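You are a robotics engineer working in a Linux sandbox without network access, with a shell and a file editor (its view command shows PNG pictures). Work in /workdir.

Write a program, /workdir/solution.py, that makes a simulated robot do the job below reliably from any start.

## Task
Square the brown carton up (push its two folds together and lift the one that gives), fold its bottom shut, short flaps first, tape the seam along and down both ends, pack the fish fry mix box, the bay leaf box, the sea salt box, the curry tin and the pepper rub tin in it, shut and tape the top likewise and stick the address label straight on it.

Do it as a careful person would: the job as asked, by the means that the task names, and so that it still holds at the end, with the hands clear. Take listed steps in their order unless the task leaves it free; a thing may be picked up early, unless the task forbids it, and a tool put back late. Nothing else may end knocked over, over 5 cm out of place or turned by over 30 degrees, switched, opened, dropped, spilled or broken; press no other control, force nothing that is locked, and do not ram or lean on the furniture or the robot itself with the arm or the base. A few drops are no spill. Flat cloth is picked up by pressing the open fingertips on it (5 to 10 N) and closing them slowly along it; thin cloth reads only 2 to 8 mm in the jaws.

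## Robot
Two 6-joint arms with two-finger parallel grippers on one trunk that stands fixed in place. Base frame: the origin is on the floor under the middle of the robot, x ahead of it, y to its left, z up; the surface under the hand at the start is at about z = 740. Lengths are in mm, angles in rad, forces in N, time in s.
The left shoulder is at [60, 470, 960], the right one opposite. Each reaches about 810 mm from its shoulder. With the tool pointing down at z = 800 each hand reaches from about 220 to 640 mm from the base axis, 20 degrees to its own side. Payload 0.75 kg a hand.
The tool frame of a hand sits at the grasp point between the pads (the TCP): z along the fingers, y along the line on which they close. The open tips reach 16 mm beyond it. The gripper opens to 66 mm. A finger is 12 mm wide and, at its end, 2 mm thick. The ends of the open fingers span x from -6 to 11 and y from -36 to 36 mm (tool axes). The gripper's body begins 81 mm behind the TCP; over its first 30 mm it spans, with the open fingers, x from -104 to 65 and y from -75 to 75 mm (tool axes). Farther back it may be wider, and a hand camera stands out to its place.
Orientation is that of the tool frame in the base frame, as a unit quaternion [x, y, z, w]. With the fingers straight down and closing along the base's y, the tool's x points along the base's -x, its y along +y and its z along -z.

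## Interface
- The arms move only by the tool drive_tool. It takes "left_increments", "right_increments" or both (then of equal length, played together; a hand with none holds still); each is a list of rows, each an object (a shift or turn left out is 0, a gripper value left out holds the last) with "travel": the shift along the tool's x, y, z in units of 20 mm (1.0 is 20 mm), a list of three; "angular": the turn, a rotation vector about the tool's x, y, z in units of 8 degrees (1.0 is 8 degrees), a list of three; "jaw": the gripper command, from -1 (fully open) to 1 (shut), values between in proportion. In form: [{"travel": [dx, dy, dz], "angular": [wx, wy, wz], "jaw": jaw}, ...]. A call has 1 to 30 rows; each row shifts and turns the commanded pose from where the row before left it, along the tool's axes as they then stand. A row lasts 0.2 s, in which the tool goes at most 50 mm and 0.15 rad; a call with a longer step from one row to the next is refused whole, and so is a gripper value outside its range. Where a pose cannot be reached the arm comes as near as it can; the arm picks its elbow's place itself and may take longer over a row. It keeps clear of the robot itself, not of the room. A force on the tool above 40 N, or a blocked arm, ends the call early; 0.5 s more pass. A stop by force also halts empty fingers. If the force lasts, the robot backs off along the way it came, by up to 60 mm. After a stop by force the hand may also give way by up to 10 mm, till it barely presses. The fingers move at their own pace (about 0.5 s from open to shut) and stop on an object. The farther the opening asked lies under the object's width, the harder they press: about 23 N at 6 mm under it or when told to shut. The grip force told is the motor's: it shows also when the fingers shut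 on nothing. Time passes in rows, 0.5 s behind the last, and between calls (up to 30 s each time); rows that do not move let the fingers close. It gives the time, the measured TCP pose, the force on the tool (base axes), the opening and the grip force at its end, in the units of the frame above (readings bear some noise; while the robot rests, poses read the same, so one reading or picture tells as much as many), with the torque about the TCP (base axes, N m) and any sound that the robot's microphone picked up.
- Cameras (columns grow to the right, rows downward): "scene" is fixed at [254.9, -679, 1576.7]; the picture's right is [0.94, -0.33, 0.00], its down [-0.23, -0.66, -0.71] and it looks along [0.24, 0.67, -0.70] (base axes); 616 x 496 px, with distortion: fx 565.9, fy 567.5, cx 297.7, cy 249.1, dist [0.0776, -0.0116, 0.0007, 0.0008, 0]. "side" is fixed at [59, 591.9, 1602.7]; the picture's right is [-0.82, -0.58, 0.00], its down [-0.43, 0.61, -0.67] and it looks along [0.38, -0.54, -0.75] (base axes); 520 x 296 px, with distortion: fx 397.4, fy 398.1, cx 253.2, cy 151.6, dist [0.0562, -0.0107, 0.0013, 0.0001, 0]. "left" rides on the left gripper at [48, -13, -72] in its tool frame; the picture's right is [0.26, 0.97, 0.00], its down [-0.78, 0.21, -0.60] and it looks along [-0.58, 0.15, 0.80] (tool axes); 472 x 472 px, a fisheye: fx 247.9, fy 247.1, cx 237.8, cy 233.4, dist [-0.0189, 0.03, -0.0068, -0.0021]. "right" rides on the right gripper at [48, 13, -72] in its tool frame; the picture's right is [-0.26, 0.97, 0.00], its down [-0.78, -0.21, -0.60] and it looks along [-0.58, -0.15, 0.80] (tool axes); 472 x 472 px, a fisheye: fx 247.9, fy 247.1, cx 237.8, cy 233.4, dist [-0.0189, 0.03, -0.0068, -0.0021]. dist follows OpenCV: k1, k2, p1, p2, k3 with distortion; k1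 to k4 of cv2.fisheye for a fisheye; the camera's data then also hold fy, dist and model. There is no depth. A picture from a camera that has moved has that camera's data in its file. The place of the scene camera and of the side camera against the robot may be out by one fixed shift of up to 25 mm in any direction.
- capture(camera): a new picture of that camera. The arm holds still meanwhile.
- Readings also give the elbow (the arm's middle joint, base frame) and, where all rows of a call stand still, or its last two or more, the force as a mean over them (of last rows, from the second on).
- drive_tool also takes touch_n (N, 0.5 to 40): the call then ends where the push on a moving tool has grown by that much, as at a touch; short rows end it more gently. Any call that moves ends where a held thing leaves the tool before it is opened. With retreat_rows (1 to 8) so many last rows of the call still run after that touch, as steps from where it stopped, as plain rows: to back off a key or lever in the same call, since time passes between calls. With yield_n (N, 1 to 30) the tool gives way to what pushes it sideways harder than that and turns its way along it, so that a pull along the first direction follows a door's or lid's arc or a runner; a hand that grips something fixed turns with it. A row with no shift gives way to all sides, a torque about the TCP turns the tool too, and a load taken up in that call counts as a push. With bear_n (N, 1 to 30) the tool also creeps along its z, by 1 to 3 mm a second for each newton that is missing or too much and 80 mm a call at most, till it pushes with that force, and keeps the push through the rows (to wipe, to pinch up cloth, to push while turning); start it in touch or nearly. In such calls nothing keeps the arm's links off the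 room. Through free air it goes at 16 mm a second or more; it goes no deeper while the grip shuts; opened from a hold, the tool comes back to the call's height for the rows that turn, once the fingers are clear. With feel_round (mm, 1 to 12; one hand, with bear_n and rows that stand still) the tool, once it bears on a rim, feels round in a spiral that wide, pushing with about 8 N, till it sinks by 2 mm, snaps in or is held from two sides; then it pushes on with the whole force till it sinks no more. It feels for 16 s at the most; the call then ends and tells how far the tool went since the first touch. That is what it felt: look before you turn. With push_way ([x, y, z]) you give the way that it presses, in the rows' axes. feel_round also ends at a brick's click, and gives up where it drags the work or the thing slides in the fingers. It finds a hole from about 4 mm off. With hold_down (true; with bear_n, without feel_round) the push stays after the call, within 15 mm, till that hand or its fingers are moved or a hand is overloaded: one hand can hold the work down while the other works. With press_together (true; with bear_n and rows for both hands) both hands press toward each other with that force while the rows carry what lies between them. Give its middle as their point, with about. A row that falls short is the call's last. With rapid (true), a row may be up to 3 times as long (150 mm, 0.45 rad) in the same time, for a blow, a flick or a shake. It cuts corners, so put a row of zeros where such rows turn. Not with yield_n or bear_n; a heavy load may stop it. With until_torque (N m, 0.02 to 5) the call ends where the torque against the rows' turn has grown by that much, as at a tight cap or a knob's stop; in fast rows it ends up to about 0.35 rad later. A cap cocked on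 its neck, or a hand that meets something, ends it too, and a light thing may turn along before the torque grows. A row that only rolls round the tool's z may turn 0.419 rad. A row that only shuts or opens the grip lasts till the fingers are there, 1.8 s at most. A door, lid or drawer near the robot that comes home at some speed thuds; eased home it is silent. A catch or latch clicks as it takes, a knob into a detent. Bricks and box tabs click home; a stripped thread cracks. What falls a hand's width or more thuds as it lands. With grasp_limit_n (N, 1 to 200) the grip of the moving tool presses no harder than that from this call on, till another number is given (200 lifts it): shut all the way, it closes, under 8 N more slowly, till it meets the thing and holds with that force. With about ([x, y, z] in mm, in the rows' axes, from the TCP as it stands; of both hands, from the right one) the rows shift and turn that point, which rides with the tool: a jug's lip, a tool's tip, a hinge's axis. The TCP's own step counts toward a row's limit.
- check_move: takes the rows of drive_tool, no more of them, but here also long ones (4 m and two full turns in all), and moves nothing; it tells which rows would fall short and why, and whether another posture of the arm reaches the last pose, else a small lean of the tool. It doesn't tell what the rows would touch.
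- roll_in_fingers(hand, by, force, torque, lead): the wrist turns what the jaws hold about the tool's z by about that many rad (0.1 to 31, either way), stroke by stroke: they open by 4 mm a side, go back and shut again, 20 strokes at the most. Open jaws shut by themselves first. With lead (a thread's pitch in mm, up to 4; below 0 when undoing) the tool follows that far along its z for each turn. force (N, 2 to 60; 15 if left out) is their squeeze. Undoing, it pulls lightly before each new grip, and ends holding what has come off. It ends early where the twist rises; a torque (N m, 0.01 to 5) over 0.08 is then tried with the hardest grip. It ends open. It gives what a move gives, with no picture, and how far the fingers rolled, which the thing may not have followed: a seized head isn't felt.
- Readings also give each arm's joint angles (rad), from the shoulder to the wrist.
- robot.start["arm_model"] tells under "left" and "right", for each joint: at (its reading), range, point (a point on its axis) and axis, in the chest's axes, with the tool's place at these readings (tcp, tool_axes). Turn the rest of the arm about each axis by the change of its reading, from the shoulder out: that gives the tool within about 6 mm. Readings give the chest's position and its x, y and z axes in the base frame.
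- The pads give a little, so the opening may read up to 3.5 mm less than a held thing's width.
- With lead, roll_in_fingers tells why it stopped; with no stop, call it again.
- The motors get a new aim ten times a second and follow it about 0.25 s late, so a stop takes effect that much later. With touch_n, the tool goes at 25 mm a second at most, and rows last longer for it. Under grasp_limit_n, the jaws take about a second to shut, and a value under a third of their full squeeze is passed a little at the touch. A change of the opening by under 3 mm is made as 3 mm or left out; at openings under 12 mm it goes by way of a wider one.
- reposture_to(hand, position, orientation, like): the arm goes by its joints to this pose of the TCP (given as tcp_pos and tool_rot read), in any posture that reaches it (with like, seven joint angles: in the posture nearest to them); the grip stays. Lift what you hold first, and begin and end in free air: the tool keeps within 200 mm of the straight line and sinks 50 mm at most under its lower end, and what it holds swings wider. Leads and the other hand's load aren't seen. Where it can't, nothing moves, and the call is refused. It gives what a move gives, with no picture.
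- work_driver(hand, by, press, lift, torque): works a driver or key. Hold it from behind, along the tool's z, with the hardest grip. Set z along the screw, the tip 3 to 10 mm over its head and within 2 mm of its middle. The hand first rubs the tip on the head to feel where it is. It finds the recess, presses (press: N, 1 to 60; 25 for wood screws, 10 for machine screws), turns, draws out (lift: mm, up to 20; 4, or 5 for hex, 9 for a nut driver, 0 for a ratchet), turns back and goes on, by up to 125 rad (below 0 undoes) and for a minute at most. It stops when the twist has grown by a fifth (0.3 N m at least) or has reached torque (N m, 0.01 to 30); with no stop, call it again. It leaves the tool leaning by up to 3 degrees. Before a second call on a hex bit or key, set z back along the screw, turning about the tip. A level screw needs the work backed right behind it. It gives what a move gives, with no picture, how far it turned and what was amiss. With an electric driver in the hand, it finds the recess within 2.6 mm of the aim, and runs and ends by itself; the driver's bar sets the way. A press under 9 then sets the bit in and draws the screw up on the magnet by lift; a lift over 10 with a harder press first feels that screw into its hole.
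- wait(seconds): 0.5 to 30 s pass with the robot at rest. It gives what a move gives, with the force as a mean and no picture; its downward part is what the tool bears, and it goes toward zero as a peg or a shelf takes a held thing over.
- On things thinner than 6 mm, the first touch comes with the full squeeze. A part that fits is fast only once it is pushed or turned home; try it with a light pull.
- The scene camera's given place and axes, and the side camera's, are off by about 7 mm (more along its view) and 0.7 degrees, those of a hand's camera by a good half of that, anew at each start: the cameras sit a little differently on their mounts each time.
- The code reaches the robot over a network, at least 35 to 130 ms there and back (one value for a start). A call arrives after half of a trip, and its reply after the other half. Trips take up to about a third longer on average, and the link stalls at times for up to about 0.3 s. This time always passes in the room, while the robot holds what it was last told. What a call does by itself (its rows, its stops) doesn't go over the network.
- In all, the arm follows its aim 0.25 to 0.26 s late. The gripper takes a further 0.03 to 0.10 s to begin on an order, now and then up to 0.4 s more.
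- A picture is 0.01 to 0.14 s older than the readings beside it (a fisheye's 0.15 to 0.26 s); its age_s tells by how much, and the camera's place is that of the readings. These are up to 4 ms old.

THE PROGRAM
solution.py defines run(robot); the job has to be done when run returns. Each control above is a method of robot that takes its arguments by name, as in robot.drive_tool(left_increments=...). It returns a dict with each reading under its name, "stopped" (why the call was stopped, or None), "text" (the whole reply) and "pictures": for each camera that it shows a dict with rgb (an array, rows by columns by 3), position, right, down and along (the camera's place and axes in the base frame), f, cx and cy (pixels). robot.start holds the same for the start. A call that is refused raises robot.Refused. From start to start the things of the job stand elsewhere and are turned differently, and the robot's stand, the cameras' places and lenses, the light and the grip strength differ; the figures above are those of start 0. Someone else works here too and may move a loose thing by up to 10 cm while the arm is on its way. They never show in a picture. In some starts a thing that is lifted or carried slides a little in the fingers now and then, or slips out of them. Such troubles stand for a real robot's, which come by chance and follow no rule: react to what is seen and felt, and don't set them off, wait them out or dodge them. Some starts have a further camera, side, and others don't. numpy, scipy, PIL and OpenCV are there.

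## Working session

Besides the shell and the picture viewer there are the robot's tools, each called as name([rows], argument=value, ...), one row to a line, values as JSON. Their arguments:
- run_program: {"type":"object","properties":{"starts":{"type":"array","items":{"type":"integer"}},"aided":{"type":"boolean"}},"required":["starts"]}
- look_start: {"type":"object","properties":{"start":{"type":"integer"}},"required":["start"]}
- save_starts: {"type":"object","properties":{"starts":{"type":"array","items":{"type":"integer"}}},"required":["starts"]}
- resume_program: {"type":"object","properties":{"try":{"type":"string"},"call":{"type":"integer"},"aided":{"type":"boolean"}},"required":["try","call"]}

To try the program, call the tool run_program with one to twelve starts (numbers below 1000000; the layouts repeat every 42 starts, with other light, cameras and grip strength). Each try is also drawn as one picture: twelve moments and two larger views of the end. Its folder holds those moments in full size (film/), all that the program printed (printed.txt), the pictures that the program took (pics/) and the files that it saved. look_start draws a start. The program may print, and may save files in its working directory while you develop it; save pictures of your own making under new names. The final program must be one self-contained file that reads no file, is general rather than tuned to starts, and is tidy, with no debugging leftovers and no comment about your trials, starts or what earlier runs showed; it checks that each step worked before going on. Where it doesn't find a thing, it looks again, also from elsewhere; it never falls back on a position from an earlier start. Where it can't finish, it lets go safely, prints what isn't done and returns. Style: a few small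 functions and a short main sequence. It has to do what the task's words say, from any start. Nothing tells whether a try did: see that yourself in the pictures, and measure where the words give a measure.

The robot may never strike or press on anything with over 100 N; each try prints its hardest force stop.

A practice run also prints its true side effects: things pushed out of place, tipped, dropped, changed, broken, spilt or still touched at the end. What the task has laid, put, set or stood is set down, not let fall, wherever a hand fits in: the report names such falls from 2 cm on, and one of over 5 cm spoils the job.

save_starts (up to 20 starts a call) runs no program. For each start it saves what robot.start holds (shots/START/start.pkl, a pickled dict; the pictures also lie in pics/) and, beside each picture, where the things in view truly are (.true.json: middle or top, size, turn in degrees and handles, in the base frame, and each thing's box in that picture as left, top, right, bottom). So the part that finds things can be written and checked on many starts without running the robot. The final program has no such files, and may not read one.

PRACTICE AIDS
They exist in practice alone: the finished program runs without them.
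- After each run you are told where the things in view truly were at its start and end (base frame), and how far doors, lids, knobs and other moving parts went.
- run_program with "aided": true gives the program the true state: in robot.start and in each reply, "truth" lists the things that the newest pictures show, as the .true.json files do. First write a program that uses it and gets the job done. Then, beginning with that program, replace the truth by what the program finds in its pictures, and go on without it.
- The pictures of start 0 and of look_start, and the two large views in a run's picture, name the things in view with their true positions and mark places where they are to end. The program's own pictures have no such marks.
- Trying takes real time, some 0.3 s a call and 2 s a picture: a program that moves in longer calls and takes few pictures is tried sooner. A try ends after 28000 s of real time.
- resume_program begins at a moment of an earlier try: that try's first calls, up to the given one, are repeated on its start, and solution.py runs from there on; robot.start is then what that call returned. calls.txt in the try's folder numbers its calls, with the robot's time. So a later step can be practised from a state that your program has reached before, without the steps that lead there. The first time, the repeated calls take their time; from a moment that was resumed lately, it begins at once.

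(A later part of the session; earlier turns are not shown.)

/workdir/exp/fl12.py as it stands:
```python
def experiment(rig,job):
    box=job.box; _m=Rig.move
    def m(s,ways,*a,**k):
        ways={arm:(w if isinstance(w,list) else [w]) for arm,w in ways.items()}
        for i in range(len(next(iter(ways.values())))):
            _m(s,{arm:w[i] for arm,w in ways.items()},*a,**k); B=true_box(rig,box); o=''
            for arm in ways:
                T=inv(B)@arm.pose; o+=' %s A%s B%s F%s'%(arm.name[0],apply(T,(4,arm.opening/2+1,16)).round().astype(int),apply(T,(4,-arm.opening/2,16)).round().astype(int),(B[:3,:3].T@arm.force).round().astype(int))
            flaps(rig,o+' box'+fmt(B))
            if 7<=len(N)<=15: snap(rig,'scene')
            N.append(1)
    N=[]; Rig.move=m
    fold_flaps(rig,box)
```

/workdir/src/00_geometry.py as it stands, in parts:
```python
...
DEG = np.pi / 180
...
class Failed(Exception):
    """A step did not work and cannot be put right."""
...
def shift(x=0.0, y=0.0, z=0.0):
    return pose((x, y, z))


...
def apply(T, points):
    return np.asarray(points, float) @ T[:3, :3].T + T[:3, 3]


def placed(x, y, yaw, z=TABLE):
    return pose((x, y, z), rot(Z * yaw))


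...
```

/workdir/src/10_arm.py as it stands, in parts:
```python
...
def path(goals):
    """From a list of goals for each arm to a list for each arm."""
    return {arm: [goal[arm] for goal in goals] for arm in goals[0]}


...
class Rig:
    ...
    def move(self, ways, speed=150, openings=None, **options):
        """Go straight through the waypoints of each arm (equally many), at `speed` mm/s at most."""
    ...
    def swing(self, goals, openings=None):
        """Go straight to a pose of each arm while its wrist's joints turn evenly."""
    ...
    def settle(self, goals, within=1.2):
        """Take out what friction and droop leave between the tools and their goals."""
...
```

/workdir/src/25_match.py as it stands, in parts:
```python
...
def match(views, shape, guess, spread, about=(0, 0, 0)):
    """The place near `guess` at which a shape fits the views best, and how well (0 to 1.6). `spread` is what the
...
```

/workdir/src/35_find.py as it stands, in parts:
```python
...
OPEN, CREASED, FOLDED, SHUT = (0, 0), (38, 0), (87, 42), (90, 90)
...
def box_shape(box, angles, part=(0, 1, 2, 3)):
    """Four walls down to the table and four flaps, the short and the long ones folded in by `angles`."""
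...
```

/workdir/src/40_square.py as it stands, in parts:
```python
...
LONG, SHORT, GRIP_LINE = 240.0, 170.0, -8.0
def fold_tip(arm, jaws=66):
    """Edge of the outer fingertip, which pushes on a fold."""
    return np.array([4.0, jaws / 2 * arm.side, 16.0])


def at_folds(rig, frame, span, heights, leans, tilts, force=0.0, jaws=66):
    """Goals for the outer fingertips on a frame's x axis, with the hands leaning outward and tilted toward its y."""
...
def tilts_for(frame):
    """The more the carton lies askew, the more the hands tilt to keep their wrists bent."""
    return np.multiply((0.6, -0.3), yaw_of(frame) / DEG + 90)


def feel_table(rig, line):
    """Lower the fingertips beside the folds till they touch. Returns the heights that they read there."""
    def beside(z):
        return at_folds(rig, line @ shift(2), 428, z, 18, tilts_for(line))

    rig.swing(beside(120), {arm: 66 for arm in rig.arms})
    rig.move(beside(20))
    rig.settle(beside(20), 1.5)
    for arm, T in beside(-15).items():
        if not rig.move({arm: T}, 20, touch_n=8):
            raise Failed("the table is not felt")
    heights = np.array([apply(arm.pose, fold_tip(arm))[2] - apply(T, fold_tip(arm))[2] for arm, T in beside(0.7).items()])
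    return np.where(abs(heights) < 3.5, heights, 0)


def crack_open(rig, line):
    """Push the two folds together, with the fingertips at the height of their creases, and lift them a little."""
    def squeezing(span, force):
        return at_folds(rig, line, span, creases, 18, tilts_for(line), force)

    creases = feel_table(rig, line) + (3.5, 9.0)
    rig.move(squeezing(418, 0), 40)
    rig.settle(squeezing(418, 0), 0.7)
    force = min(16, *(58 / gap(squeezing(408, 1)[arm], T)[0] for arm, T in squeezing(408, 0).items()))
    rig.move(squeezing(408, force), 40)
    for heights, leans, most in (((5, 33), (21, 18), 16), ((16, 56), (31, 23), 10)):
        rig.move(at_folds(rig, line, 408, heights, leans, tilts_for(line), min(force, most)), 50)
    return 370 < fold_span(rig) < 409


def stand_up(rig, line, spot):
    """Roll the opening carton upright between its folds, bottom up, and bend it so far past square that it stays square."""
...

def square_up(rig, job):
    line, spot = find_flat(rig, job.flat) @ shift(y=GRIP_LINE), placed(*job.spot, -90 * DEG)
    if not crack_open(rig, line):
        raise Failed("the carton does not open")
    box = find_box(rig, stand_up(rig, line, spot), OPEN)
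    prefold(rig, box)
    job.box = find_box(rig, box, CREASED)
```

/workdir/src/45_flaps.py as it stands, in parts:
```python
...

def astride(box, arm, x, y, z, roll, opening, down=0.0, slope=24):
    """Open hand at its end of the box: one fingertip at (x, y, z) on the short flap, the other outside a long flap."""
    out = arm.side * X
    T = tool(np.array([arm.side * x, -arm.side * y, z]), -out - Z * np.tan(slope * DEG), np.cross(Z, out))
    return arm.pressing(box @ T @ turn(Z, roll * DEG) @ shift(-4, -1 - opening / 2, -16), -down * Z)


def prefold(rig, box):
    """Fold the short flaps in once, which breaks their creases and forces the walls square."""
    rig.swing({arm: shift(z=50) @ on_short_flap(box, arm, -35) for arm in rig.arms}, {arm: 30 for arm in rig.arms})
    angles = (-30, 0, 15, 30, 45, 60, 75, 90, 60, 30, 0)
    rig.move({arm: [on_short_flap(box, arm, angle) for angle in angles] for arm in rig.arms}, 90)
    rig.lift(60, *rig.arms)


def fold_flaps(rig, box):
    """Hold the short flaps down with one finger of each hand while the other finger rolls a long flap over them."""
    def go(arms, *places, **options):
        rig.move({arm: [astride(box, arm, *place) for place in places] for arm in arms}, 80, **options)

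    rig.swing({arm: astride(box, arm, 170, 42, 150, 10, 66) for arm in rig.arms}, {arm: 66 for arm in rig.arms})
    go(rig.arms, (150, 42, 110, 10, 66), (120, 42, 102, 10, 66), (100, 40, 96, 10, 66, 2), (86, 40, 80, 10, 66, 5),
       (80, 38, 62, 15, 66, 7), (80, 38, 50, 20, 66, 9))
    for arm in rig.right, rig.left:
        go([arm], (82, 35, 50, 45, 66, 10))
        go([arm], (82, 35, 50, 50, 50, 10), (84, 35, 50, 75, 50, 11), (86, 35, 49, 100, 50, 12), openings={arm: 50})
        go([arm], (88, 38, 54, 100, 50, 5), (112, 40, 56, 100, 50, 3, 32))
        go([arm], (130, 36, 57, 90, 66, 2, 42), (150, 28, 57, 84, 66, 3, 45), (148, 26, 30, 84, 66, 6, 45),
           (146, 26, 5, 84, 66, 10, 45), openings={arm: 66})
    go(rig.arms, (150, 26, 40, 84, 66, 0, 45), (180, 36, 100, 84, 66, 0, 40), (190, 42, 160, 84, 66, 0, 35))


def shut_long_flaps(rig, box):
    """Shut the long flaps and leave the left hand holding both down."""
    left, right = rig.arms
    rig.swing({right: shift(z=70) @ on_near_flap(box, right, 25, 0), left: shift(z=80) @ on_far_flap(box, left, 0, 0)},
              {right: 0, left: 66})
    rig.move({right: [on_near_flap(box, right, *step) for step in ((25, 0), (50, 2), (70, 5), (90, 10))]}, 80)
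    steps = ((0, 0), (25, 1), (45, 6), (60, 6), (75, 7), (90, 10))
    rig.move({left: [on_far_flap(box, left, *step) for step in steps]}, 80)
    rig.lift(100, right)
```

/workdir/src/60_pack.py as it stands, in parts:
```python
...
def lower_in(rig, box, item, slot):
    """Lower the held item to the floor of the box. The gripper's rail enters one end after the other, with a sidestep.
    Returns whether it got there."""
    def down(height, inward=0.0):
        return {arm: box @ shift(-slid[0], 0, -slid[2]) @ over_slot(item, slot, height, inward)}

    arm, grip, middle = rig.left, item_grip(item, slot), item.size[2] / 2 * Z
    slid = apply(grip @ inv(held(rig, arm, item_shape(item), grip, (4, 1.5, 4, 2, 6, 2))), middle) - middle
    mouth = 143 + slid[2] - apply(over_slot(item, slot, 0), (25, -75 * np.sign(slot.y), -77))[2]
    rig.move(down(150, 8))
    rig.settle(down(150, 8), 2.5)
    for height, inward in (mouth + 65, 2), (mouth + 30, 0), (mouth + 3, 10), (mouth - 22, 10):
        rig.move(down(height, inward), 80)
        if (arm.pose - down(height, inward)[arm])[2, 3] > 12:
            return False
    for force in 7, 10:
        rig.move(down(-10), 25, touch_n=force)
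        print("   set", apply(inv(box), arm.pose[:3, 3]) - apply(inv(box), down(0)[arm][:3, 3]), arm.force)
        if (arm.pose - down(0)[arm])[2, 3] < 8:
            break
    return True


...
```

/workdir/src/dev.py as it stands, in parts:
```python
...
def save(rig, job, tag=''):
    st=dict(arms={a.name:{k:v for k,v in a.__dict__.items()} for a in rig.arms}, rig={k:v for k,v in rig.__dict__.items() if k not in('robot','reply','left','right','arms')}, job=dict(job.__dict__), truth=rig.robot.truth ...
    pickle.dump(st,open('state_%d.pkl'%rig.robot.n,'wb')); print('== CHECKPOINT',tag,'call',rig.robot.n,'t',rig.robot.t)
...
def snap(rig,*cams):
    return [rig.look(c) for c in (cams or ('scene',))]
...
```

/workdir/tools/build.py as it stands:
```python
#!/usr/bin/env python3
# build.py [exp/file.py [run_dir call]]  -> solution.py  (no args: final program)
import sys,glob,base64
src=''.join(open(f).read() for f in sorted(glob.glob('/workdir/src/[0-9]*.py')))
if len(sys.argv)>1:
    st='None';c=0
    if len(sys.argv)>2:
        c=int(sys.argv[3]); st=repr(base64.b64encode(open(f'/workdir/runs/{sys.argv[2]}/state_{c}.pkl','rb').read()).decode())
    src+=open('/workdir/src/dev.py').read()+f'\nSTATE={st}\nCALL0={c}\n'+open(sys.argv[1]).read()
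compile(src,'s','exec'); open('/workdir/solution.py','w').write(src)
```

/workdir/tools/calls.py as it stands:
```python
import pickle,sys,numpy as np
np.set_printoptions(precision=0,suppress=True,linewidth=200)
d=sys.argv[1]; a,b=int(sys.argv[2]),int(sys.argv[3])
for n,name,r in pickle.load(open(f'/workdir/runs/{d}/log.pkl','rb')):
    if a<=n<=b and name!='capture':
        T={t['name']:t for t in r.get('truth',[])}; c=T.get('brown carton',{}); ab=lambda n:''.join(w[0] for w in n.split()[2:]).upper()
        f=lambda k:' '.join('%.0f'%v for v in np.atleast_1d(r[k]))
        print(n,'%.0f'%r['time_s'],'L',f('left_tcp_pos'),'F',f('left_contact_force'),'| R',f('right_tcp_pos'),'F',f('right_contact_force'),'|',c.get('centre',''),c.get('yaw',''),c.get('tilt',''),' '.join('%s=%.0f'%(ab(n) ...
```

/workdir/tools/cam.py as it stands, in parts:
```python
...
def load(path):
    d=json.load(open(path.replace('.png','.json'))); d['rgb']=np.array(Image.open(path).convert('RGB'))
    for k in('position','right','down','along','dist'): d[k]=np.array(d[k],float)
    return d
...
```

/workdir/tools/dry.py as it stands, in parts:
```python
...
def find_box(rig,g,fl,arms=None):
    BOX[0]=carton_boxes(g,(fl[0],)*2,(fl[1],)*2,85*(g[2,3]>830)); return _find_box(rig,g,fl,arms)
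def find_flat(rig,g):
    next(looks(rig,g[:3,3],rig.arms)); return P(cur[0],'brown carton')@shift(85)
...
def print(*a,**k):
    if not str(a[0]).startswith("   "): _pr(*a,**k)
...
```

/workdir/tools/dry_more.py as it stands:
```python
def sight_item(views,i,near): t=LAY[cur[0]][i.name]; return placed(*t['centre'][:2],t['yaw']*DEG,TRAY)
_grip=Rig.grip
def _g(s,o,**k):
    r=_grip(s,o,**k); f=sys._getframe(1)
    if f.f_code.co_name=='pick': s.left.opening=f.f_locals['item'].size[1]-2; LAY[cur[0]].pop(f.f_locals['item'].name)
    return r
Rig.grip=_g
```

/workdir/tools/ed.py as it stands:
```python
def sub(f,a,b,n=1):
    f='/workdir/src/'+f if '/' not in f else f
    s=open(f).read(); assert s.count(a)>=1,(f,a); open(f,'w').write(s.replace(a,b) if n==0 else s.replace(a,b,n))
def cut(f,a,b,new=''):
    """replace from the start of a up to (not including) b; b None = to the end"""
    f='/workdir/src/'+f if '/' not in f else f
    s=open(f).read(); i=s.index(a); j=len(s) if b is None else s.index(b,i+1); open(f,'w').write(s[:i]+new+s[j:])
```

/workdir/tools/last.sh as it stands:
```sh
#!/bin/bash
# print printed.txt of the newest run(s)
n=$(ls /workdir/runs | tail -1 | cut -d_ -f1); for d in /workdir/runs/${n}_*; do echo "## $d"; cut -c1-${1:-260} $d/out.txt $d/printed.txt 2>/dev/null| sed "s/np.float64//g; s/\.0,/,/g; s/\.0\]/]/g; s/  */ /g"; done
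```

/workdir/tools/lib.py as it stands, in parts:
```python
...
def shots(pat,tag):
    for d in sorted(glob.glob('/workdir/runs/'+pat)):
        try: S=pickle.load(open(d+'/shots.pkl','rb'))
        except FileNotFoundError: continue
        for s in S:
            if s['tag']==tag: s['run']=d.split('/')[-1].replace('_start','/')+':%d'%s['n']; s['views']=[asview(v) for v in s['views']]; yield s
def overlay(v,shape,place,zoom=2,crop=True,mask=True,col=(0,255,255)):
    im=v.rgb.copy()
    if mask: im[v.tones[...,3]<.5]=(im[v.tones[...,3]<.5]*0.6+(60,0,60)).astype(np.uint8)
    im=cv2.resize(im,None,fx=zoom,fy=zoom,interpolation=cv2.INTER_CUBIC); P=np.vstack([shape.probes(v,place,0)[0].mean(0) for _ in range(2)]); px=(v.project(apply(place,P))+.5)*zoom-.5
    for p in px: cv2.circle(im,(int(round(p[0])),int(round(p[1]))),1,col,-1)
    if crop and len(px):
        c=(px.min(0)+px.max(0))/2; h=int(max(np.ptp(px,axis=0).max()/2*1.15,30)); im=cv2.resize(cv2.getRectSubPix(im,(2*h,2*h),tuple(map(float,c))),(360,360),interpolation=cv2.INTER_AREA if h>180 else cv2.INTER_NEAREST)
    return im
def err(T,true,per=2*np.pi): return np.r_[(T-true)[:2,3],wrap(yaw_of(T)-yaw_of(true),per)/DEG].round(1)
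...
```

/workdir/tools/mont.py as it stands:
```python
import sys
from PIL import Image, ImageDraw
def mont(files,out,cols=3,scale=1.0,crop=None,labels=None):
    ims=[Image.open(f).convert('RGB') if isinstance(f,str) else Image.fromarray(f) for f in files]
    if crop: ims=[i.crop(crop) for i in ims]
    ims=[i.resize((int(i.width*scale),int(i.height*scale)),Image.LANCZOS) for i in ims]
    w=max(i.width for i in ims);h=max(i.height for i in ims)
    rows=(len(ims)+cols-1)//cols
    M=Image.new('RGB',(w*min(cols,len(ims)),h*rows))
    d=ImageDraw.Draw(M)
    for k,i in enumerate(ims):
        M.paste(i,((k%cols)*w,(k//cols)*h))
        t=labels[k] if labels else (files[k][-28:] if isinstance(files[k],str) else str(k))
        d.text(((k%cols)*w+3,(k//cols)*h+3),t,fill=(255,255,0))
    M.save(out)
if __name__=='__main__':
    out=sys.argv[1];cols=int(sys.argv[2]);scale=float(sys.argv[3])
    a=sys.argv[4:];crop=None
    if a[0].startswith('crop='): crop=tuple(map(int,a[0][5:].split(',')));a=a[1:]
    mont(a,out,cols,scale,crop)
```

```bash
cd /workdir; tools/last.sh 200 | sed 's/C \[.*\] -[0-9.]* 90//' ; ls runs/089*/pics | grep scene | grep png; cat tools/crop.py
```

```text
## /workdir/runs/089_start103
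94 l A[153 -48 112] B[ 146 -114 123] F[-1 -1 3] r A[-149 48 116] B[-142 114 127] F[-1 -1 3] box(408 -112 95)  LBF=41 LW=88 RBF=36
95 l A[126 -44 97] B[ 118 -110 108] F[7 8 1] r A[-118 48 106] B[-110 114 117] F[-1 -1 3] box(408 -112 95)  LBF=41 LW=88 RBF=36
96 l A[105 -40 84] B[ 98 -106 93] F[6 7 1] r A[-98 49 94] B[-91 114 106] F[-2 6 1] box(408 -112 95)  LBF=41 LW=88 RBF=36
97 l A[ 96 -42 67] B[ 90 -108 76] F[10 7 7] r A[-86 46 78] B[-78 112 89] F[-3 2 5] box(411 -112 95)  LBF=65 LW=87 RBF=50
98 l A[ 92 -47 63] B[ 85 -112 76] F[ 8 4 17] r A[-81 44 63] B[-72 108 79] F[-4 5 9] box(412 -113 94)  BBF=-1 FBF=-2 LBF=78 LW=87 RBF=75
99 l A[ 90 -48 58] B[ 82 -111 77] F[ 8 3 24] r A[-80 42 54] B[-69 105 74] F[-2 2 12] box(413 -114 94)  BBF=-2 FBF=-2 LBF=89 LW=88 RBF=90
100 r A[-81 35 55] B[-60 83 96] F[-1 -2 14] box(412 -114 94)  BBF=-2 FBF=10 LBF=89 LW=88 RBF=86
101 r A[-78 46 55] B[-61 80 89] F[-6 11 20] box(416 -114 94)  BBF=-1 FBF=16 LBF=89 LW=88 RBF=86
103 r A[-79 46 51] B[-59 59 95] F[ 0 4 15] box(415 -114 94)  BBF=-1 FBF=36 LBF=89 LW=88 RBF=89
105 r A[-79 47 49] B[-59 40 93] F[-1 4 16] box(415 -114 94)  BBF=-1 FBF=52 LBF=89 LW=88 RBF=91
107 r A[-80 49 50] B[-59 40 95] F[ 2 -5 -1] box(414 -114 94)  BBF=-1 FBF=51 LBF=89 LW=88 RBF=90
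109 r A[-96 51 52] B[-69 42 95] F[ 4 1 -2] box(408 -119 92)  BBF=-1 FBF=50 LBF=89 LW=92 RBF=89
111 r A[-121 46 52] B[-76 45 102] F[ 0 2 -2] box(409 -119 93)  BBF=-1 FBF=44 LBF=89 LW=92 RBF=89
113 r A[-136 41 51] B[-89 47 98] F[ 1 4 -2] box(409 -119 93)  BBF=-1 FBF=45 LBF=89 LW=92 RBF=89
115 r A[-120 81 27] B[-72 79 74] F[1 2 7] box(431 -123 103)  BBF=-1 FBF=33 LBF=89 LW=88 RBF=82
117 r A[-108 98 2] B[-60 93 49] F[-1 4 13] box(442 -125 108)  BBF=-1 FBF=24 LBF=89 LW=88 RBF=79
119 l A[ 94 -37 58] B[ 68 -82 98] F[-4 -6 22] box(445 -125 106)  BBF=9 FBF=17 LBF=86 LW=89 RBF=79
120 l A[ 91 -53 59] B[ 71 -81 93] F[-11 -10 20] box(442 -122 108)  BBF=12 FBF=14 FTF=-1 LBF=85 LW=90 RBF=79
121 l A[ 95 -62 56] B[ 74 -73 100] F[-14 -11 21] box(441 -121 108)  BBF=21 FBF=9 FTF=-2 LBF=87 LW=91 RBF=80
 [122] STOPPED stopped in row 5 (left hand): the arm was blocked (hand on something outsid
122 FAILED  BBF=30 FBF=1 FTF=-2 LBF=89 LW=92 RBF=81
 line 1483, in experiment
 line 879, in fold_flaps
 line 872, in go
 line 1476, in m
 line 263, in move
 line 1364, in _p
 line 250, in play
<run_path>.Failed: stopped in row 5 (left hand): the arm was blocked (hand on something outside); the commanded pose is now the measured one

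== CHECKPOINT end call 122 t 185.9
min slack {}
124_scene.png
126_scene.png
128_scene.png
130_scene.png
132_scene.png
134_scene.png
136_scene.png
138_scene.png
140_scene.png
#!/usr/bin/env python3
# crop.py pattern x0 y0 x1 y1 scale [lastN]: crops of newest run's pictures -> v/a.png
import sys,glob,os
from PIL import Image,ImageDraw
d=os.environ.get('RUN') or sorted(glob.glob('/workdir/runs/*'))[-1]
fs=[f for f in sorted(glob.glob(d+'/pics/*'+sys.argv[1]+'*.png')) if '/000_' not in f][-int(sys.argv[7]) if len(sys.argv)>7 else 0:]
b=tuple(map(int,sys.argv[2:6])); s=float(sys.argv[6]); w,h=int((b[2]-b[0])*s),int((b[3]-b[1])*s); c=max(1,min(len(fs),1500//w))
o=Image.new('RGB',(w*c,h*((len(fs)+c-1)//c)))
for i,f in enumerate(fs):
    im=Image.open(f).convert('RGB').crop(b).resize((w,h),Image.LANCZOS); ImageDraw.Draw(im).text((2,2),os.path.basename(f),fill=(255,255,0)); o.paste(im,(i%c*w,i//c*h))
o.save(os.environ.get('OUT','/workdir/v/a.png'))
```

```bash
cd /workdir; cat > /tmp/e.py <<'E'
exec(open('/workdir/tools/ed.py').read())
cut('40_square.py','def feel_table','def crack_open','''def feel_table(rig, line):
    """Lower the fingertips beside the folds till they touch. Returns the heights that they read there."""
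    def beside(z):
        return at_folds(rig, line @ shift(2), 428, z, 18, tilts_for(line))

    def height(arm):
        return apply(arm.pose, fold_tip(arm))[2] - apply(beside(0.7)[arm], fold_tip(arm))[2]

    rig.swing(beside(120), {arm: 66 for arm in rig.arms})
    rig.move(beside(35))
    rig.settle(beside(35), 3)
    for arm, T in beside(-35).items():
        for force in 7, 9, 11:
            rig.move({arm: T}, 20, touch_n=force)
            if height(arm) < 3:
                break
    print("   table", [round(height(arm), 1) for arm in rig.arms])
    return np.clip([height(arm) for arm in rig.arms], -6, 6)


''')
cut('40_square.py','def square_up',None,'''def square_up(rig, job):
    for _ in range(4):
        job.flat = find_flat(rig, job.flat)
        line = job.flat @ shift(y=GRIP_LINE)
        if crack_open(rig, line):
            box = find_box(rig, stand_up(rig, line, placed(*job.spot, -90 * DEG)), OPEN)
            prefold(rig, box)
            job.box = find_box(rig, box, CREASED)
            return
        print("the carton has not opened; trying again")
        rig.move(path([at_folds(rig, line, span, z, 18, tilts_for(line)) for span, z in ((400, 16), (425, 20), (425, 120))]), 80)
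    raise Failed("the carton does not open")
''')
sub('45_flaps.py','''        go([arm], (130, 36, 57, 90, 66, 2, 42), (150, 28, 57, 84, 66, 3, 45), (148, 26, 30, 84, 66, 6, 45),
           (146, 26, 5, 84, 66, 10, 45), openings={arm: 66})
    go(rig.arms, (150, 26, 40, 84, 66, 0, 45), (180, 36, 100, 84, 66, 0, 40), (190, 42, 160, 84, 66, 0, 35))''','''        go([arm], (132, 34, 56, 94, 66, 2, 48), (154, 26, 55, 90, 66, 3, 55), (154, 22, 36, 90, 66, 6, 55),
           (152, 20, 14, 90, 66, 10, 55), openings={arm: 66})
    go(rig.arms, (154, 24, 45, 90, 66, 0, 55), (180, 36, 100, 84, 66, 0, 45), (190, 42, 160, 84, 66, 0, 35))''')
sub('60_pack.py','''    for height, inward in (mouth + 65, 2), (mouth + 30, 0), (mouth + 3, 10), (mouth - 22, 10):
        rig.move(down(height, inward), 80)
        if (arm.pose - down(height, inward)[arm])[2, 3] > 12:
''','''    for height, inward in (mouth + 65, 2), (mouth + 30, 0), (mouth + 3, 10), (mouth - 22, 10), (max(mouth - 45, 15), 5):
        rig.move(down(height, inward), 80)
        print("   low", round(height), (arm.pose - down(height, inward)[arm])[:3, 3].round())
        if (arm.pose - down(height, inward)[arm])[2, 3] > 25:
''')
sub('60_pack.py','rig.move(down(-10), 25, touch_n=force)','rig.move(down(-22), 25, touch_n=force)')
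E
python3 /tmp/e.py; python3 tools/dry.py 3 12 21 35 8 26 38 19;  python3 tools/build.py exp/fl12.py 088_start103 92
```

```text
time 638
grasp_gun:40R 0 {} keep-out 1 {12: -4}
_g:4R 0 {} keep-out 1 {12: -4}
slide_gun:51R 0 {} keep-out 1 {12: -2}
feel_table:53L 1 {35: '0.14 +2'} keep-out 0 {}
prefold:50L 8 {3: '0.14 wr', 12: '0.14 wr', 21: '0.14 wr', 35: '0.14 wr'} keep-out 0 {}
fold_flaps:66R 8 {12: '-0.03 +6', 3: '-0.03 +6', 19: '-0.02 +6', 21: '-0.02 +6'} keep-out 0 {}
fold_flaps:66L 8 {3: '0.14 wr', 12: '0.14 wr', 21: '0.14 wr', 35: '0.14 wr'} keep-out 0 {}
fold_flaps:68R 8 {12: '-0.01 +6', 3: '-0.00 +6', 21: '0.00 +6', 35: '0.00 +6'} keep-out 0 {}
near feel_table:53L {(3, 'pepper'): -8, (3, 'season'): -2}
near crack_open:66L {(3, 'pepper'): 6}
near carry_box:26R {(38, 'addres'): 8}
```

```bash
cd /workdir; cat > /tmp/e.py <<'E'
exec(open('/workdir/tools/ed.py').read())
sub('45_flaps.py','''(132, 34, 56, 94, 66, 2, 48), (154, 26, 55, 90, 66, 3, 55), (154, 22, 36, 90, 66, 6, 55),
           (152, 20, 14, 90, 66, 10, 55)''','''(132, 28, 56, 84, 66, 2, 48), (154, 14, 55, 78, 66, 3, 55), (154, 10, 36, 78, 66, 6, 55),
           (152, 8, 14, 78, 66, 10, 55)''')
sub('45_flaps.py','(154, 24, 45, 90, 66, 0, 55), (180, 36, 100, 84, 66, 0, 45)','(154, 12, 45, 78, 66, 0, 55), (180, 26, 100, 78, 66, 0, 45)')
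E
python3 /tmp/e.py; python3 tools/dry.py 12 21 | grep fold;  python3 tools/build.py exp/fl12.py 088_start103 92
```

```text
prefold:50L 2 {12: '0.14 wr', 21: '0.14 wr'} keep-out 0 {}
fold_flaps:66L 2 {12: '0.13 wr', 21: '0.13 wr'} keep-out 0 {}
fold_flaps:68L 2 {12: '0.15 wr', 21: '0.15 wr'} keep-out 0 {}
```

resume_program(try="088_start103", call=92, aided=true)

```text
start 103: the program ran to its end; ended at 185 s after 30 calls; force stops 0; side effects: parcel gun was pushed out of place; parcel left bottom is still touched; parcel back bottom is still touched; parcel front bottom is still touched; picture: runs/090_start103/film.png
truly, at the start (base frame, mm): brown carton middle [343.0, 149.0, 742.0], turned -67.0 degrees; fish fry mix box middle [622.0, 418.0, 772.0], turned -88.0 degrees; brown carton inside top [302.0, 131.0, 828.0], turned -67.0 degrees; bay leaf box middle [523.0, 469.0, 767.0], turned -88.0 degrees; sea salt box middle [426.0, 368.0, 769.0], turned -88.0 degrees; curry tin middle [521.0, 364.0, 772.0], turned -91.0 degrees; pepper rub tin middle [428.0, 473.0, 772.0], turned -91.0 degrees; address label middle [651.0, -309.0, 815.0], turned -94.0 degrees; brown carton back bottom flap middle [324.0, -44.0, 752.0], turned to 0.0 degrees (shut 90.0, open 0.0); brown carton right bottom flap middle [342.0, -75.0, 745.0], turned to -0.0 degrees (shut 90.0, open 0.0); brown carton front bottom flap middle [257.0, 112.0, 742.0], turned to 0.0 degrees (shut 90.0, open 0.0); brown carton back wall middle [411.0, -7.0, 752.0], turned to 178.0 degrees (shut 90.0, open 0.0); brown carton left bottom flap middle [247.0, 146.0, 749.0], turned to 0.0 degrees (shut 90.0, open 0.0); brown carton left wall middle [330.0, 181.0, 749.0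], turned to 2.0 degrees (shut 90.0, open 0.0); brown carton back top flap middle [497.0, 30.0, 752.0], turned to 0.0 degrees (shut 90.0, open 0.0); brown carton front top flap middle [430.0, 186.0, 742.0], turned to 0.0 degrees (shut 90.0, open 0.0)
truly, at the end (base frame, mm): brown carton middle [378.0, -140.0, 879.0], turned -72.0 degrees; fish fry mix box middle [622.0, 418.0, 772.0], turned -88.0 degrees; brown carton inside top [459.0, -112.0, 924.0], turned -72.0 degrees; bay leaf box middle [523.0, 469.0, 767.0], turned -88.0 degrees; sea salt box middle [426.0, 368.0, 769.0], turned -88.0 degrees; curry tin middle [521.0, 364.0, 772.0], turned -91.0 degrees; pepper rub tin middle [428.0, 473.0, 772.0], turned -91.0 degrees; address label middle [651.0, -309.0, 815.0], turned -94.0 degrees; brown carton left bottom flap middle [435.0, -34.0, 925.0], turned to 88.3 degrees (shut 90.0, open 0.0); brown carton back bottom flap middle [521.0, -85.0, 968.0], turned to 27.7 degrees (shut 90.0, open 0.0); brown carton left wall middle [421.0, 5.0, 876.0], turned to 91.9 degrees (shut 90.0, open 0.0); brown carton right bottom flap middle [482.0, -185.0, 935.0], turned to 81.0 degrees (shut 90.0, open 0.0); brown carton right wall middle [497.0, -226.0, 883.0], turned to 91.9 degrees (shut 90.0, open 0.0); brown carton front bottom flap middle [378.0, -138.0, 973.0], turned to 2.1 degrees (shut 90.0, open 0.0); brown carton back wall middle [541.0, -80.0, 880.0], turned to 88.1 degrees (shut 90.0, open 0.0); brown carton front top flap middle [377.0, -143.0, 786.0], turned to -2.5 degrees (shut 90.0, open 0.0)
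truly, parts that move: brown carton back bottom flap turns from 90 (shut) to 0 (open) degrees: 0 at the start, -1.1 to 27.7 on the way, 27.7 at the end; brown carton right bottom flap turns from 90 (shut) to 0 (open) degrees: -0 at the start, -0 to 90.7 on the way, 81 at the end; brown carton front bottom flap turns from 90 (shut) to 0 (open) degrees: 0 at the start, -1.3 to 52.3 on the way, 2.1 at the end; brown carton back wall turns from 90 (shut) to 0 (open) degrees: 178 at the start, 88.1 to 178 on the way, 88.1 at the end; brown carton left bottom flap turns from 90 (shut) to 0 (open) degrees: 0 at the start, 0 to 89.4 on the way, 88.3 at the end; brown carton left wall turns from 90 (shut) to 0 (open) degrees: 2 at the start, 2 to 91.9 on the way, 91.9 at the end; brown carton back top flap turns from 90 (shut) to 0 (open) degrees: 0 at the start, 0 to 0 on the way, 0 at the end; brown carton front top flap turns from 90 (shut) to 0 (open) degrees: 0 at the start, -7 to 0 on the way, -2.5 at the end
```

```bash
cd /workdir; tools/last.sh 200 | sed 's/C \[.*\] -[0-9.]* 90//' | tail -n +10
```

```text
103 r A[-80 44 52] B[-60 58 95] F[-1 3 15] box(414 -113 94)  BBF=-1 FBF=37 LBF=89 LW=88 RBF=88
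105 r A[-80 47 49] B[-60 39 93] F[-1 3 16] box(414 -113 94)  BBF=-1 FBF=52 LBF=89 LW=88 RBF=91
107 r A[-81 48 50] B[-60 39 96] F[ 3 -9 0] box(413 -113 94)  BBF=-1 FBF=51 LBF=89 LW=88 RBF=90
109 r A[-97 53 53] B[-70 43 96] F[ 3 3 -2] box(409 -117 93)  BBF=-1 FBF=49 LBF=89 LW=91 RBF=88
111 r A[-124 40 52] B[-75 46 97] F[-1 2 0] box(410 -116 93)  BBF=-1 FBF=46 LBF=89 LW=91 RBF=88
113 r A[-138 51 54] B[-84 60 92] F[ 0 11 2] box(421 -118 98)  BBF=-1 FBF=39 LBF=89 LW=88 RBF=84
115 r A[-124 79 33] B[-68 81 71] F[1 2 5] box(437 -122 106)  BBF=-1 FBF=32 LBF=89 LW=88 RBF=82
117 r A[-114 95 11] B[-58 93 49] F[-2 4 15] box(449 -123 110)  BBF=-1 FBF=23 FTF=-2 LBF=89 LW=88 RBF=79
119 l A[ 93 -35 58] B[ 65 -79 99] F[-5 -6 24] box(453 -122 109)  BBF=12 FBF=14 FTF=-7 LBF=86 LW=90 RBF=79
120 l A[ 91 -47 59] B[ 69 -77 93] F[-14 -10 22] box(449 -122 110)  BBF=17 FBF=10 LBF=85 LW=90 RBF=79
121 l A[ 94 -61 56] B[ 72 -73 99] F[-11 -10 22] box(449 -119 110)  BBF=21 FBF=8 LBF=87 LW=91 RBF=80
 [122] STOPPED stopped in row 5 (left hand): the arm was blocked (hand on something outsid
122 FAILED  BBF=28 FBF=2 FTF=-2 LBF=88 LW=92 RBF=81
 line 1494, in experiment
 line 889, in fold_flaps
 line 882, in go
 line 1487, in m
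 line 263, in move
 line 1375, in _p
 line 250, in play
<run_path>.Failed: stopped in row 5 (left hand): the arm was blocked (hand on something outside); the commanded pose is now the measured one

== CHECKPOINT end call 122 t 185.2
min slack {}
```

```bash
cd /workdir; cat > /tmp/e.py <<'E'
exec(open('/workdir/tools/ed.py').read())
cut('45_flaps.py','def fold_flaps','def shut_long','''def fold_flaps(rig, box):
    """Hold the short flaps down with one finger of each hand while the other finger rolls a long flap over them."""
    def go(arms, opening, *places):
        rig.move({arm: [astride(box, arm, opening, *place) for place in places] for arm in arms}, 80,
                 {arm: opening for arm in arms})

    rig.swing({arm: astride(box, arm, 66, 170, 42, 150, 10) for arm in rig.arms}, {arm: 66 for arm in rig.arms})
    go(rig.arms, 66, (150, 42, 110, 10), (120, 42, 102, 10), (100, 40, 96, 10, 2), (86, 40, 80, 10, 5),
       (80, 38, 62, 15, 7), (80, 38, 50, 20, 9))
    for arm in rig.right, rig.left:
        go([arm], 66, (82, 35, 50, 45, 10))
        go([arm], 52, (82, 30, 50, 52, 10), (84, 30, 50, 75, 11), (86, 30, 49, 100, 12))
        go([arm], 39, (88, 30, 50, 100, 10), (90, 32, 54, 96, 5), (112, 32, 56, 92, 3, 30))
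        go([arm], 46, (130, 26, 55, 86, 3, 44))
        go([arm], 57, (144, 18, 54, 80, 3, 54), (156, 16, 52, 78, 3, 55), (156, 12, 36, 78, 6, 55), (154, 10, 19, 78, 10, 55))
    go(rig.arms, 57, (156, 14, 45, 78, 0, 55), (180, 26, 100, 78, 0, 45), (190, 42, 160, 84, 0, 35))


''')
sub('45_flaps.py','def astride(box, arm, x, y, z, roll, opening, down=0.0, slope=24):','def astride(box, arm, opening, x, y, z, roll, down=0.0, slope=24):')
sub('/workdir/exp/fl12.py',"            if 7<=len(N)<=15: snap(rig,'scene')\n","")
E
python3 /tmp/e.py; python3 tools/dry.py 12 21 | grep fold;  python3 tools/build.py exp/fl12.py 088_start103 92
```

```text
prefold:50L 2 {12: '0.14 wr', 21: '0.14 wr'} keep-out 0 {}
fold_flaps:68L 2 {12: '0.14 wr', 21: '0.14 wr'} keep-out 0 {}
fold_flaps:69L 2 {12: '0.15 wr', 21: '0.15 wr'} keep-out 0 {}
```

resume_program(try="088_start103", call=92, aided=true)

```text
start 103: the program ran to its end; ended at 175 s after 14 calls; force stops 0; side effects: parcel gun was pushed out of place; parcel left bottom is still touched; parcel front bottom is still touched; picture: runs/091_start103/film.png
truly, at the start (base frame, mm): brown carton middle [343.0, 149.0, 742.0], turned -67.0 degrees; fish fry mix box middle [622.0, 418.0, 772.0], turned -88.0 degrees; brown carton inside top [302.0, 131.0, 828.0], turned -67.0 degrees; bay leaf box middle [523.0, 469.0, 767.0], turned -88.0 degrees; sea salt box middle [426.0, 368.0, 769.0], turned -88.0 degrees; curry tin middle [521.0, 364.0, 772.0], turned -91.0 degrees; pepper rub tin middle [428.0, 473.0, 772.0], turned -91.0 degrees; address label middle [651.0, -309.0, 815.0], turned -94.0 degrees; brown carton back bottom flap middle [324.0, -44.0, 752.0], turned to 0.0 degrees (shut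 90.0, open 0.0); brown carton right bottom flap middle [342.0, -75.0, 745.0], turned to -0.0 degrees (shut 90.0, open 0.0); brown carton front bottom flap middle [257.0, 112.0, 742.0], turned to 0.0 degrees (shut 90.0, open 0.0); brown carton back wall middle [411.0, -7.0, 752.0], turned to 178.0 degrees (shut 90.0, open 0.0); brown carton left bottom flap middle [247.0, 146.0, 749.0], turned to 0.0 degrees (shut 90.0, open 0.0); brown carton left wall middle [330.0, 181.0, 749.0], turned to 2.0 degrees (shut 90.0, open 0.0); brown carton back top flap middle [497.0, 30.0, 752.0], turned to 0.0 degrees (shut 90.0, open 0.0); brown carton front top flap middle [430.0, 186.0, 742.0], turned to 0.0 degrees (shut 90.0, open 0.0)
truly, at the end (base frame, mm): brown carton middle [334.0, -115.0, 876.0], turned -86.0 degrees; fish fry mix box middle [622.0, 418.0, 772.0], turned -88.0 degrees; brown carton inside top [420.0, -109.0, 921.0], turned -86.0 degrees; bay leaf box middle [523.0, 469.0, 767.0], turned -88.0 degrees; sea salt box middle [426.0, 368.0, 769.0], turned -88.0 degrees; curry tin middle [521.0, 364.0, 772.0], turned -91.0 degrees; pepper rub tin middle [428.0, 473.0, 772.0], turned -91.0 degrees; address label middle [651.0, -309.0, 815.0], turned -94.0 degrees; brown carton right bottom flap middle [427.0, -190.0, 926.0], turned to 86.1 degrees (shut 90.0, open 0.0); brown carton left bottom flap middle [414.0, -33.0, 924.0], turned to 88.3 degrees (shut 90.0, open 0.0); brown carton right wall middle [429.0, -233.0, 876.0], turned to 88.7 degrees (shut 90.0, open 0.0); brown carton front bottom flap middle [366.0, -113.0, 956.0], turned to 48.6 degrees (shut 90.0, open 0.0); brown carton back bottom flap middle [508.0, -107.0, 970.0], turned to -0.6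 degrees (shut 90.0, open 0.0); brown carton left wall middle [412.0, 10.0, 876.0], turned to 88.7 degrees (shut 90.0, open 0.0); brown carton back wall middle [507.0, -107.0, 876.0], turned to 91.3 degrees (shut 90.0, open 0.0); brown carton left top flap middle [412.0, 10.0, 786.0], turned to 0.0 degrees (shut 90.0, open 0.0)
truly, parts that move: brown carton back bottom flap turns from 90 (shut) to 0 (open) degrees: 0 at the start, -0.6 to 0 on the way, -0.6 at the end; brown carton right bottom flap turns from 90 (shut) to 0 (open) degrees: -0 at the start, -0 to 90.5 on the way, 86.1 at the end; brown carton front bottom flap turns from 90 (shut) to 0 (open) degrees: 0 at the start, -0.9 to 58.2 on the way, 48.6 at the end; brown carton back wall turns from 90 (shut) to 0 (open) degrees: 178 at the start, 91.3 to 178 on the way, 91.3 at the end; brown carton left bottom flap turns from 90 (shut) to 0 (open) degrees: 0 at the start, 0 to 89.3 on the way, 88.3 at the end; brown carton left wall turns from 90 (shut) to 0 (open) degrees: 2 at the start, 2 to 88.7 on the way, 88.7 at the end; brown carton back top flap turns from 90 (shut) to 0 (open) degrees: 0 at the start, 0 to 0 on the way, 0 at the end; brown carton front top flap turns from 90 (shut) to 0 (open) degrees: 0 at the start, 0 to 0 on the way, 0 at the end
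```

```bash
cd /workdir; tools/last.sh 200 | sed 's/C \[.*\] -[0-9.]* 90//' | tail -n +8
```

```text
100 r A[-82 36 55] B[-61 84 96] F[-1 -2 13] box(413 -113 94)  FBF=9 LBF=89 LW=88 RBF=86
101 r A[-79 45 54] B[-62 78 90] F[-6 12 20] box(417 -112 94)  FBF=17 LBF=89 LW=88 RBF=87
102 r A[-80 43 51] B[-60 57 96] F[-2 4 15] box(416 -112 94)  FBF=38 LBF=89 LW=88 RBF=88
103 r A[-80 43 49] B[-60 35 95] F[-1 5 18] box(416 -113 94)  FBF=53 LBF=89 LW=88 RBF=90
104 r A[-79 43 49] B[-62 36 86] F[ 2 -2 13] box(415 -113 94)  FBF=58 LBF=89 LW=88 RBF=90
105 r A[-80 44 52] B[-64 39 88] F[ 6 -7 1] box(415 -113 94)  FBF=56 LBF=89 LW=88 RBF=87
 [106] STOPPED stopped in row 2 (right hand): the held thing left the tool; the commanded 
106 FAILED  FBF=49 LBF=88 LW=89 RBF=86
 line 1494, in experiment
 line 891, in fold_flaps
 line 882, in go
 line 1488, in m
 line 263, in move
 line 1376, in _p
 line 250, in play
<run_path>.Failed: stopped in row 2 (right hand): the held thing left the tool; the commanded pose is now the measured one

== CHECKPOINT end call 106 t 175.4
min slack {}
```

```bash
cd /workdir; grep offset runs/088*/out.txt | cut -c1-80; cat > /tmp/p.py <<'E'
exec(open('/workdir/tools/lib.py').read())
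S=[s for s in shots('088_start103','box')]; s=S[1]
ims=[overlay(v,box_shape(T,CREASED,None),T,zoom=3) for T in (s['found'],s['true']) for v in s['views']]
Image.fromarray(np.vstack([np.hstack([cv2.resize(i,(560,560),interpolation=cv2.INTER_CUBIC) for i in ims[k:k+2]]) for k in (0,2)])).save('/tmp/a.png')
for s in shots('088*','box'):
    if s['found'] is None or s['guess'][2,3]<830: continue
    T=s['truth']; fl=[np.mean([T[k]['now'] for k in T if k.endswith('bottom flap') and k.split()[2] in w] or [-1]) for w in(('left','right'),('front','back'))]
    if min(fl)<0: continue
    sh=box_shape(s['guess'],fl,None); R=match(s['views'],sh,s['guess'],(12,12,0,0,0,6))
    print(s['run'],np.round(fl),err(s['found'],s['true']),err(R[0],s['true']),round(R[1],2))
E
python3 /tmp/p.py
```

```text
runs/088_start103/out.txt:offset [-6.1 -2.7  0. ] yaw 0.2 first guess off [8.4 3
runs/088_start110/out.txt:offset [-0.   4.5  0. ] yaw 0.1 first guess off [-5.4 
runs/088_start113/out.txt:offset [ 5.3 -2.4  0. ] yaw -0.6 first guess off [-9.4
runs/088_start119/out.txt:offset [-4.5 -6.2  0. ] yaw -0.8 first guess off [-9.8
088/103:85 [0. 0.] [-0.8 -6.4 -0.3] [-0.3 -6.3  0.5] 0.59
088/110:90 [0. 0.] [ 2.6 -1.9  0.4] [ 1.8 -1.3  0.5] 0.58
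088/110:97 [38.  0.] [2.5 5.9 0. ] [2.3 5.3 0.4] 0.57
088/110:113 [89. 49.] [ 3.3 -3.3 -0.4] [ 2.9  2.7 -0. ] 0.6
088/110:122 [87. 47.] [ 2.6  3.7 -2.2] [ 3.4  1.3 -1.1] 0.56
088/110:129 [90. 90.] [ 1.8  3.9 -1.7] [ 0.6  1.4 -0.3] 0.71
088/110:201 [90. 90.] [-0.2  2.  -0. ] [1.  0.7 0.1] 0.7
088/113:111 [87. 48.] [ 0.7  1.2 -1.1] [ 1.2  1.  -0.7] 0.69
088/113:120 [87. 48.] [ 2.8  2.3 -2.1] [ 2.8  1.8 -2. ] 0.63
088/113:127 [90. 90.] [ 0.8  2.  -2.6] [-0.2  0.1 -2. ] 0.77
088/113:192 [90. 90.] [ 1.7  1.8 -1.5] [ 1.7  1.3 -1.3] 0.76
```

View /tmp/a.png

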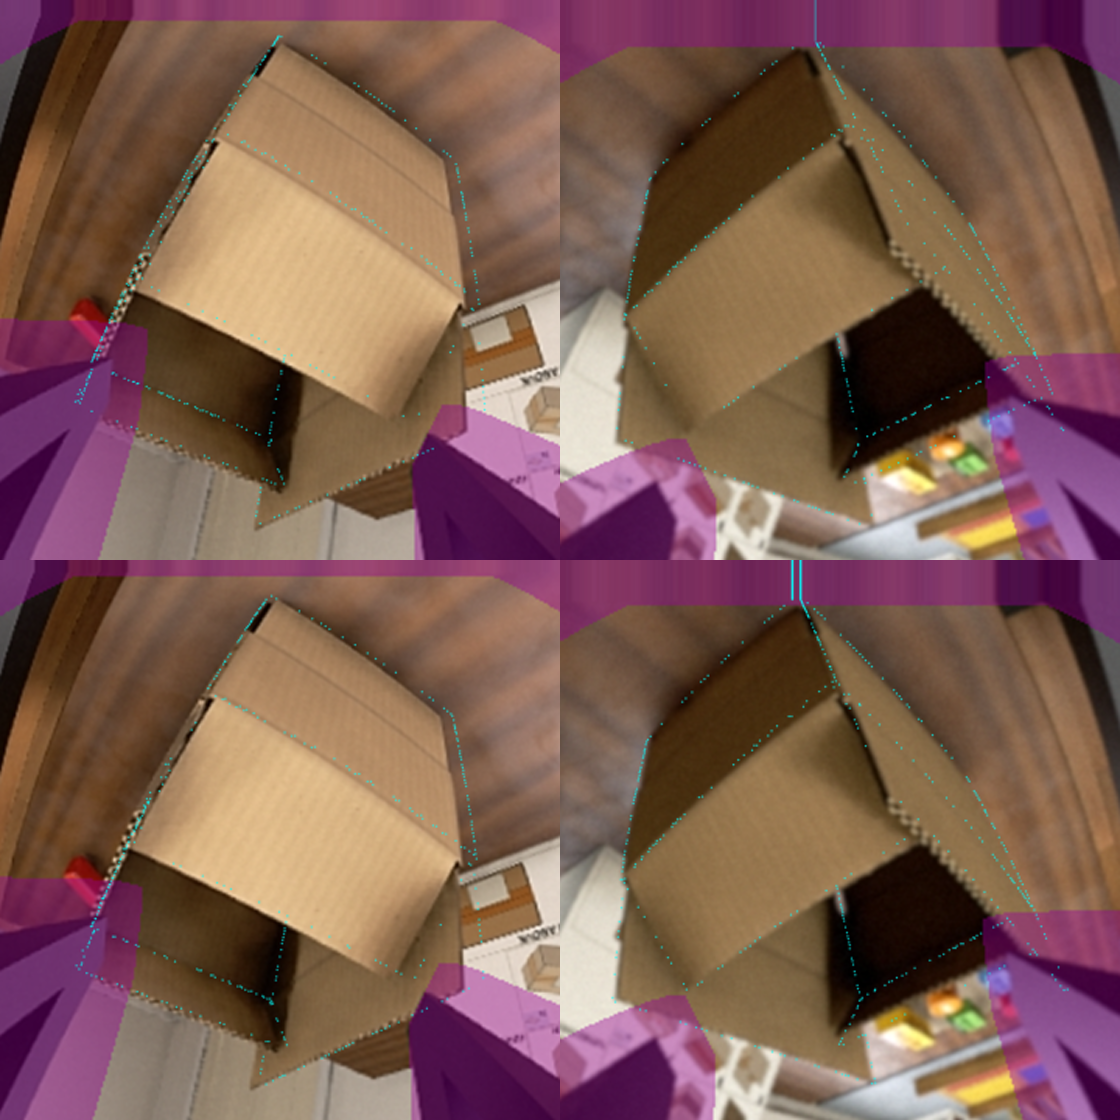

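```bash
cd /workdir; python3 tools/calls.py 091_start103 104 106; python3 - <<'E'
import pickle
for n,name,r in pickle.load(open('/workdir/runs/091_start103/log.pkl','rb'))[-3:]: print(n,r['stopped'],r['right_opening'],r['right_grip_force'])
import glob,collections
C=collections.Counter()
import re
for f in glob.glob('/workdir/runs/*/log.pkl'):
    for n,name,r in pickle.load(open(f,'rb')):
        if r.get('stopped'): C[re.sub(r'[\d.]+','N',r['stopped'])]+=1
for k,v in C.most_common(): print(v,k)
E
```

```text
104 173 L 495 -3 940 F -3 6 22 | R 386 -204 951 F 2 2 13 | [335.0, -113.0, 876.0] -86.0 90 FBF=58 LBF=89 LW=88 RBF=90 
105 174 L 495 -3 940 F -4 6 21 | R 384 -205 953 F 7 6 1 | [334.0, -113.0, 876.0] -86.0 90 FBF=56 LBF=89 LW=88 RBF=87 
106 175 L 494 -4 941 F -2 1 1 | R 376 -221 958 F -1 -1 2 | [334.0, -115.0, 876.0] -86.0 90 FBF=49 LBF=88 LW=89 RBF=86 
104 None 40.3 6.6
105 None 39.5 4.0
106 stopped in row 2 (right hand): the held thing left the tool; the commanded pose is now the measured one 38.6 1.3
63 stopped in row N (left hand): the force on the tool changed by as much as was asked; the commanded pose now lies on the row's line, as far along as the tool got
59 stopped in row N (right hand): the force on the tool changed by as much as was asked; the commanded pose now lies on the row's line, as far along as the tool got
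28 stopped in row N (right hand): the force on the tool passed its limit at N N (the readings are from after the stop); the commanded pose is now the measured one
11 stopped in row N (left hand): the arm was blocked (hand on something outside); the commanded pose is now the measured one
7 stopped in row N (left hand): the force on the tool passed its limit at N N (the readings are from after the stop); the commanded pose is now the measured one
3 stopped in row N (right hand): the arm was blocked (hand on something outside); the commanded pose is now the measured one
3 stopped in row N (left hand): the held thing left the tool; the commanded pose is now the measured one
2 stopped in row N (right hand): the force on the tool passed its limit at N N (the readings are from after the stop) (hand on the other arm); the commanded pose is now the measured one
1 stopped in row N (right hand): the held thing left the tool; the commanded pose is now the measured one
```

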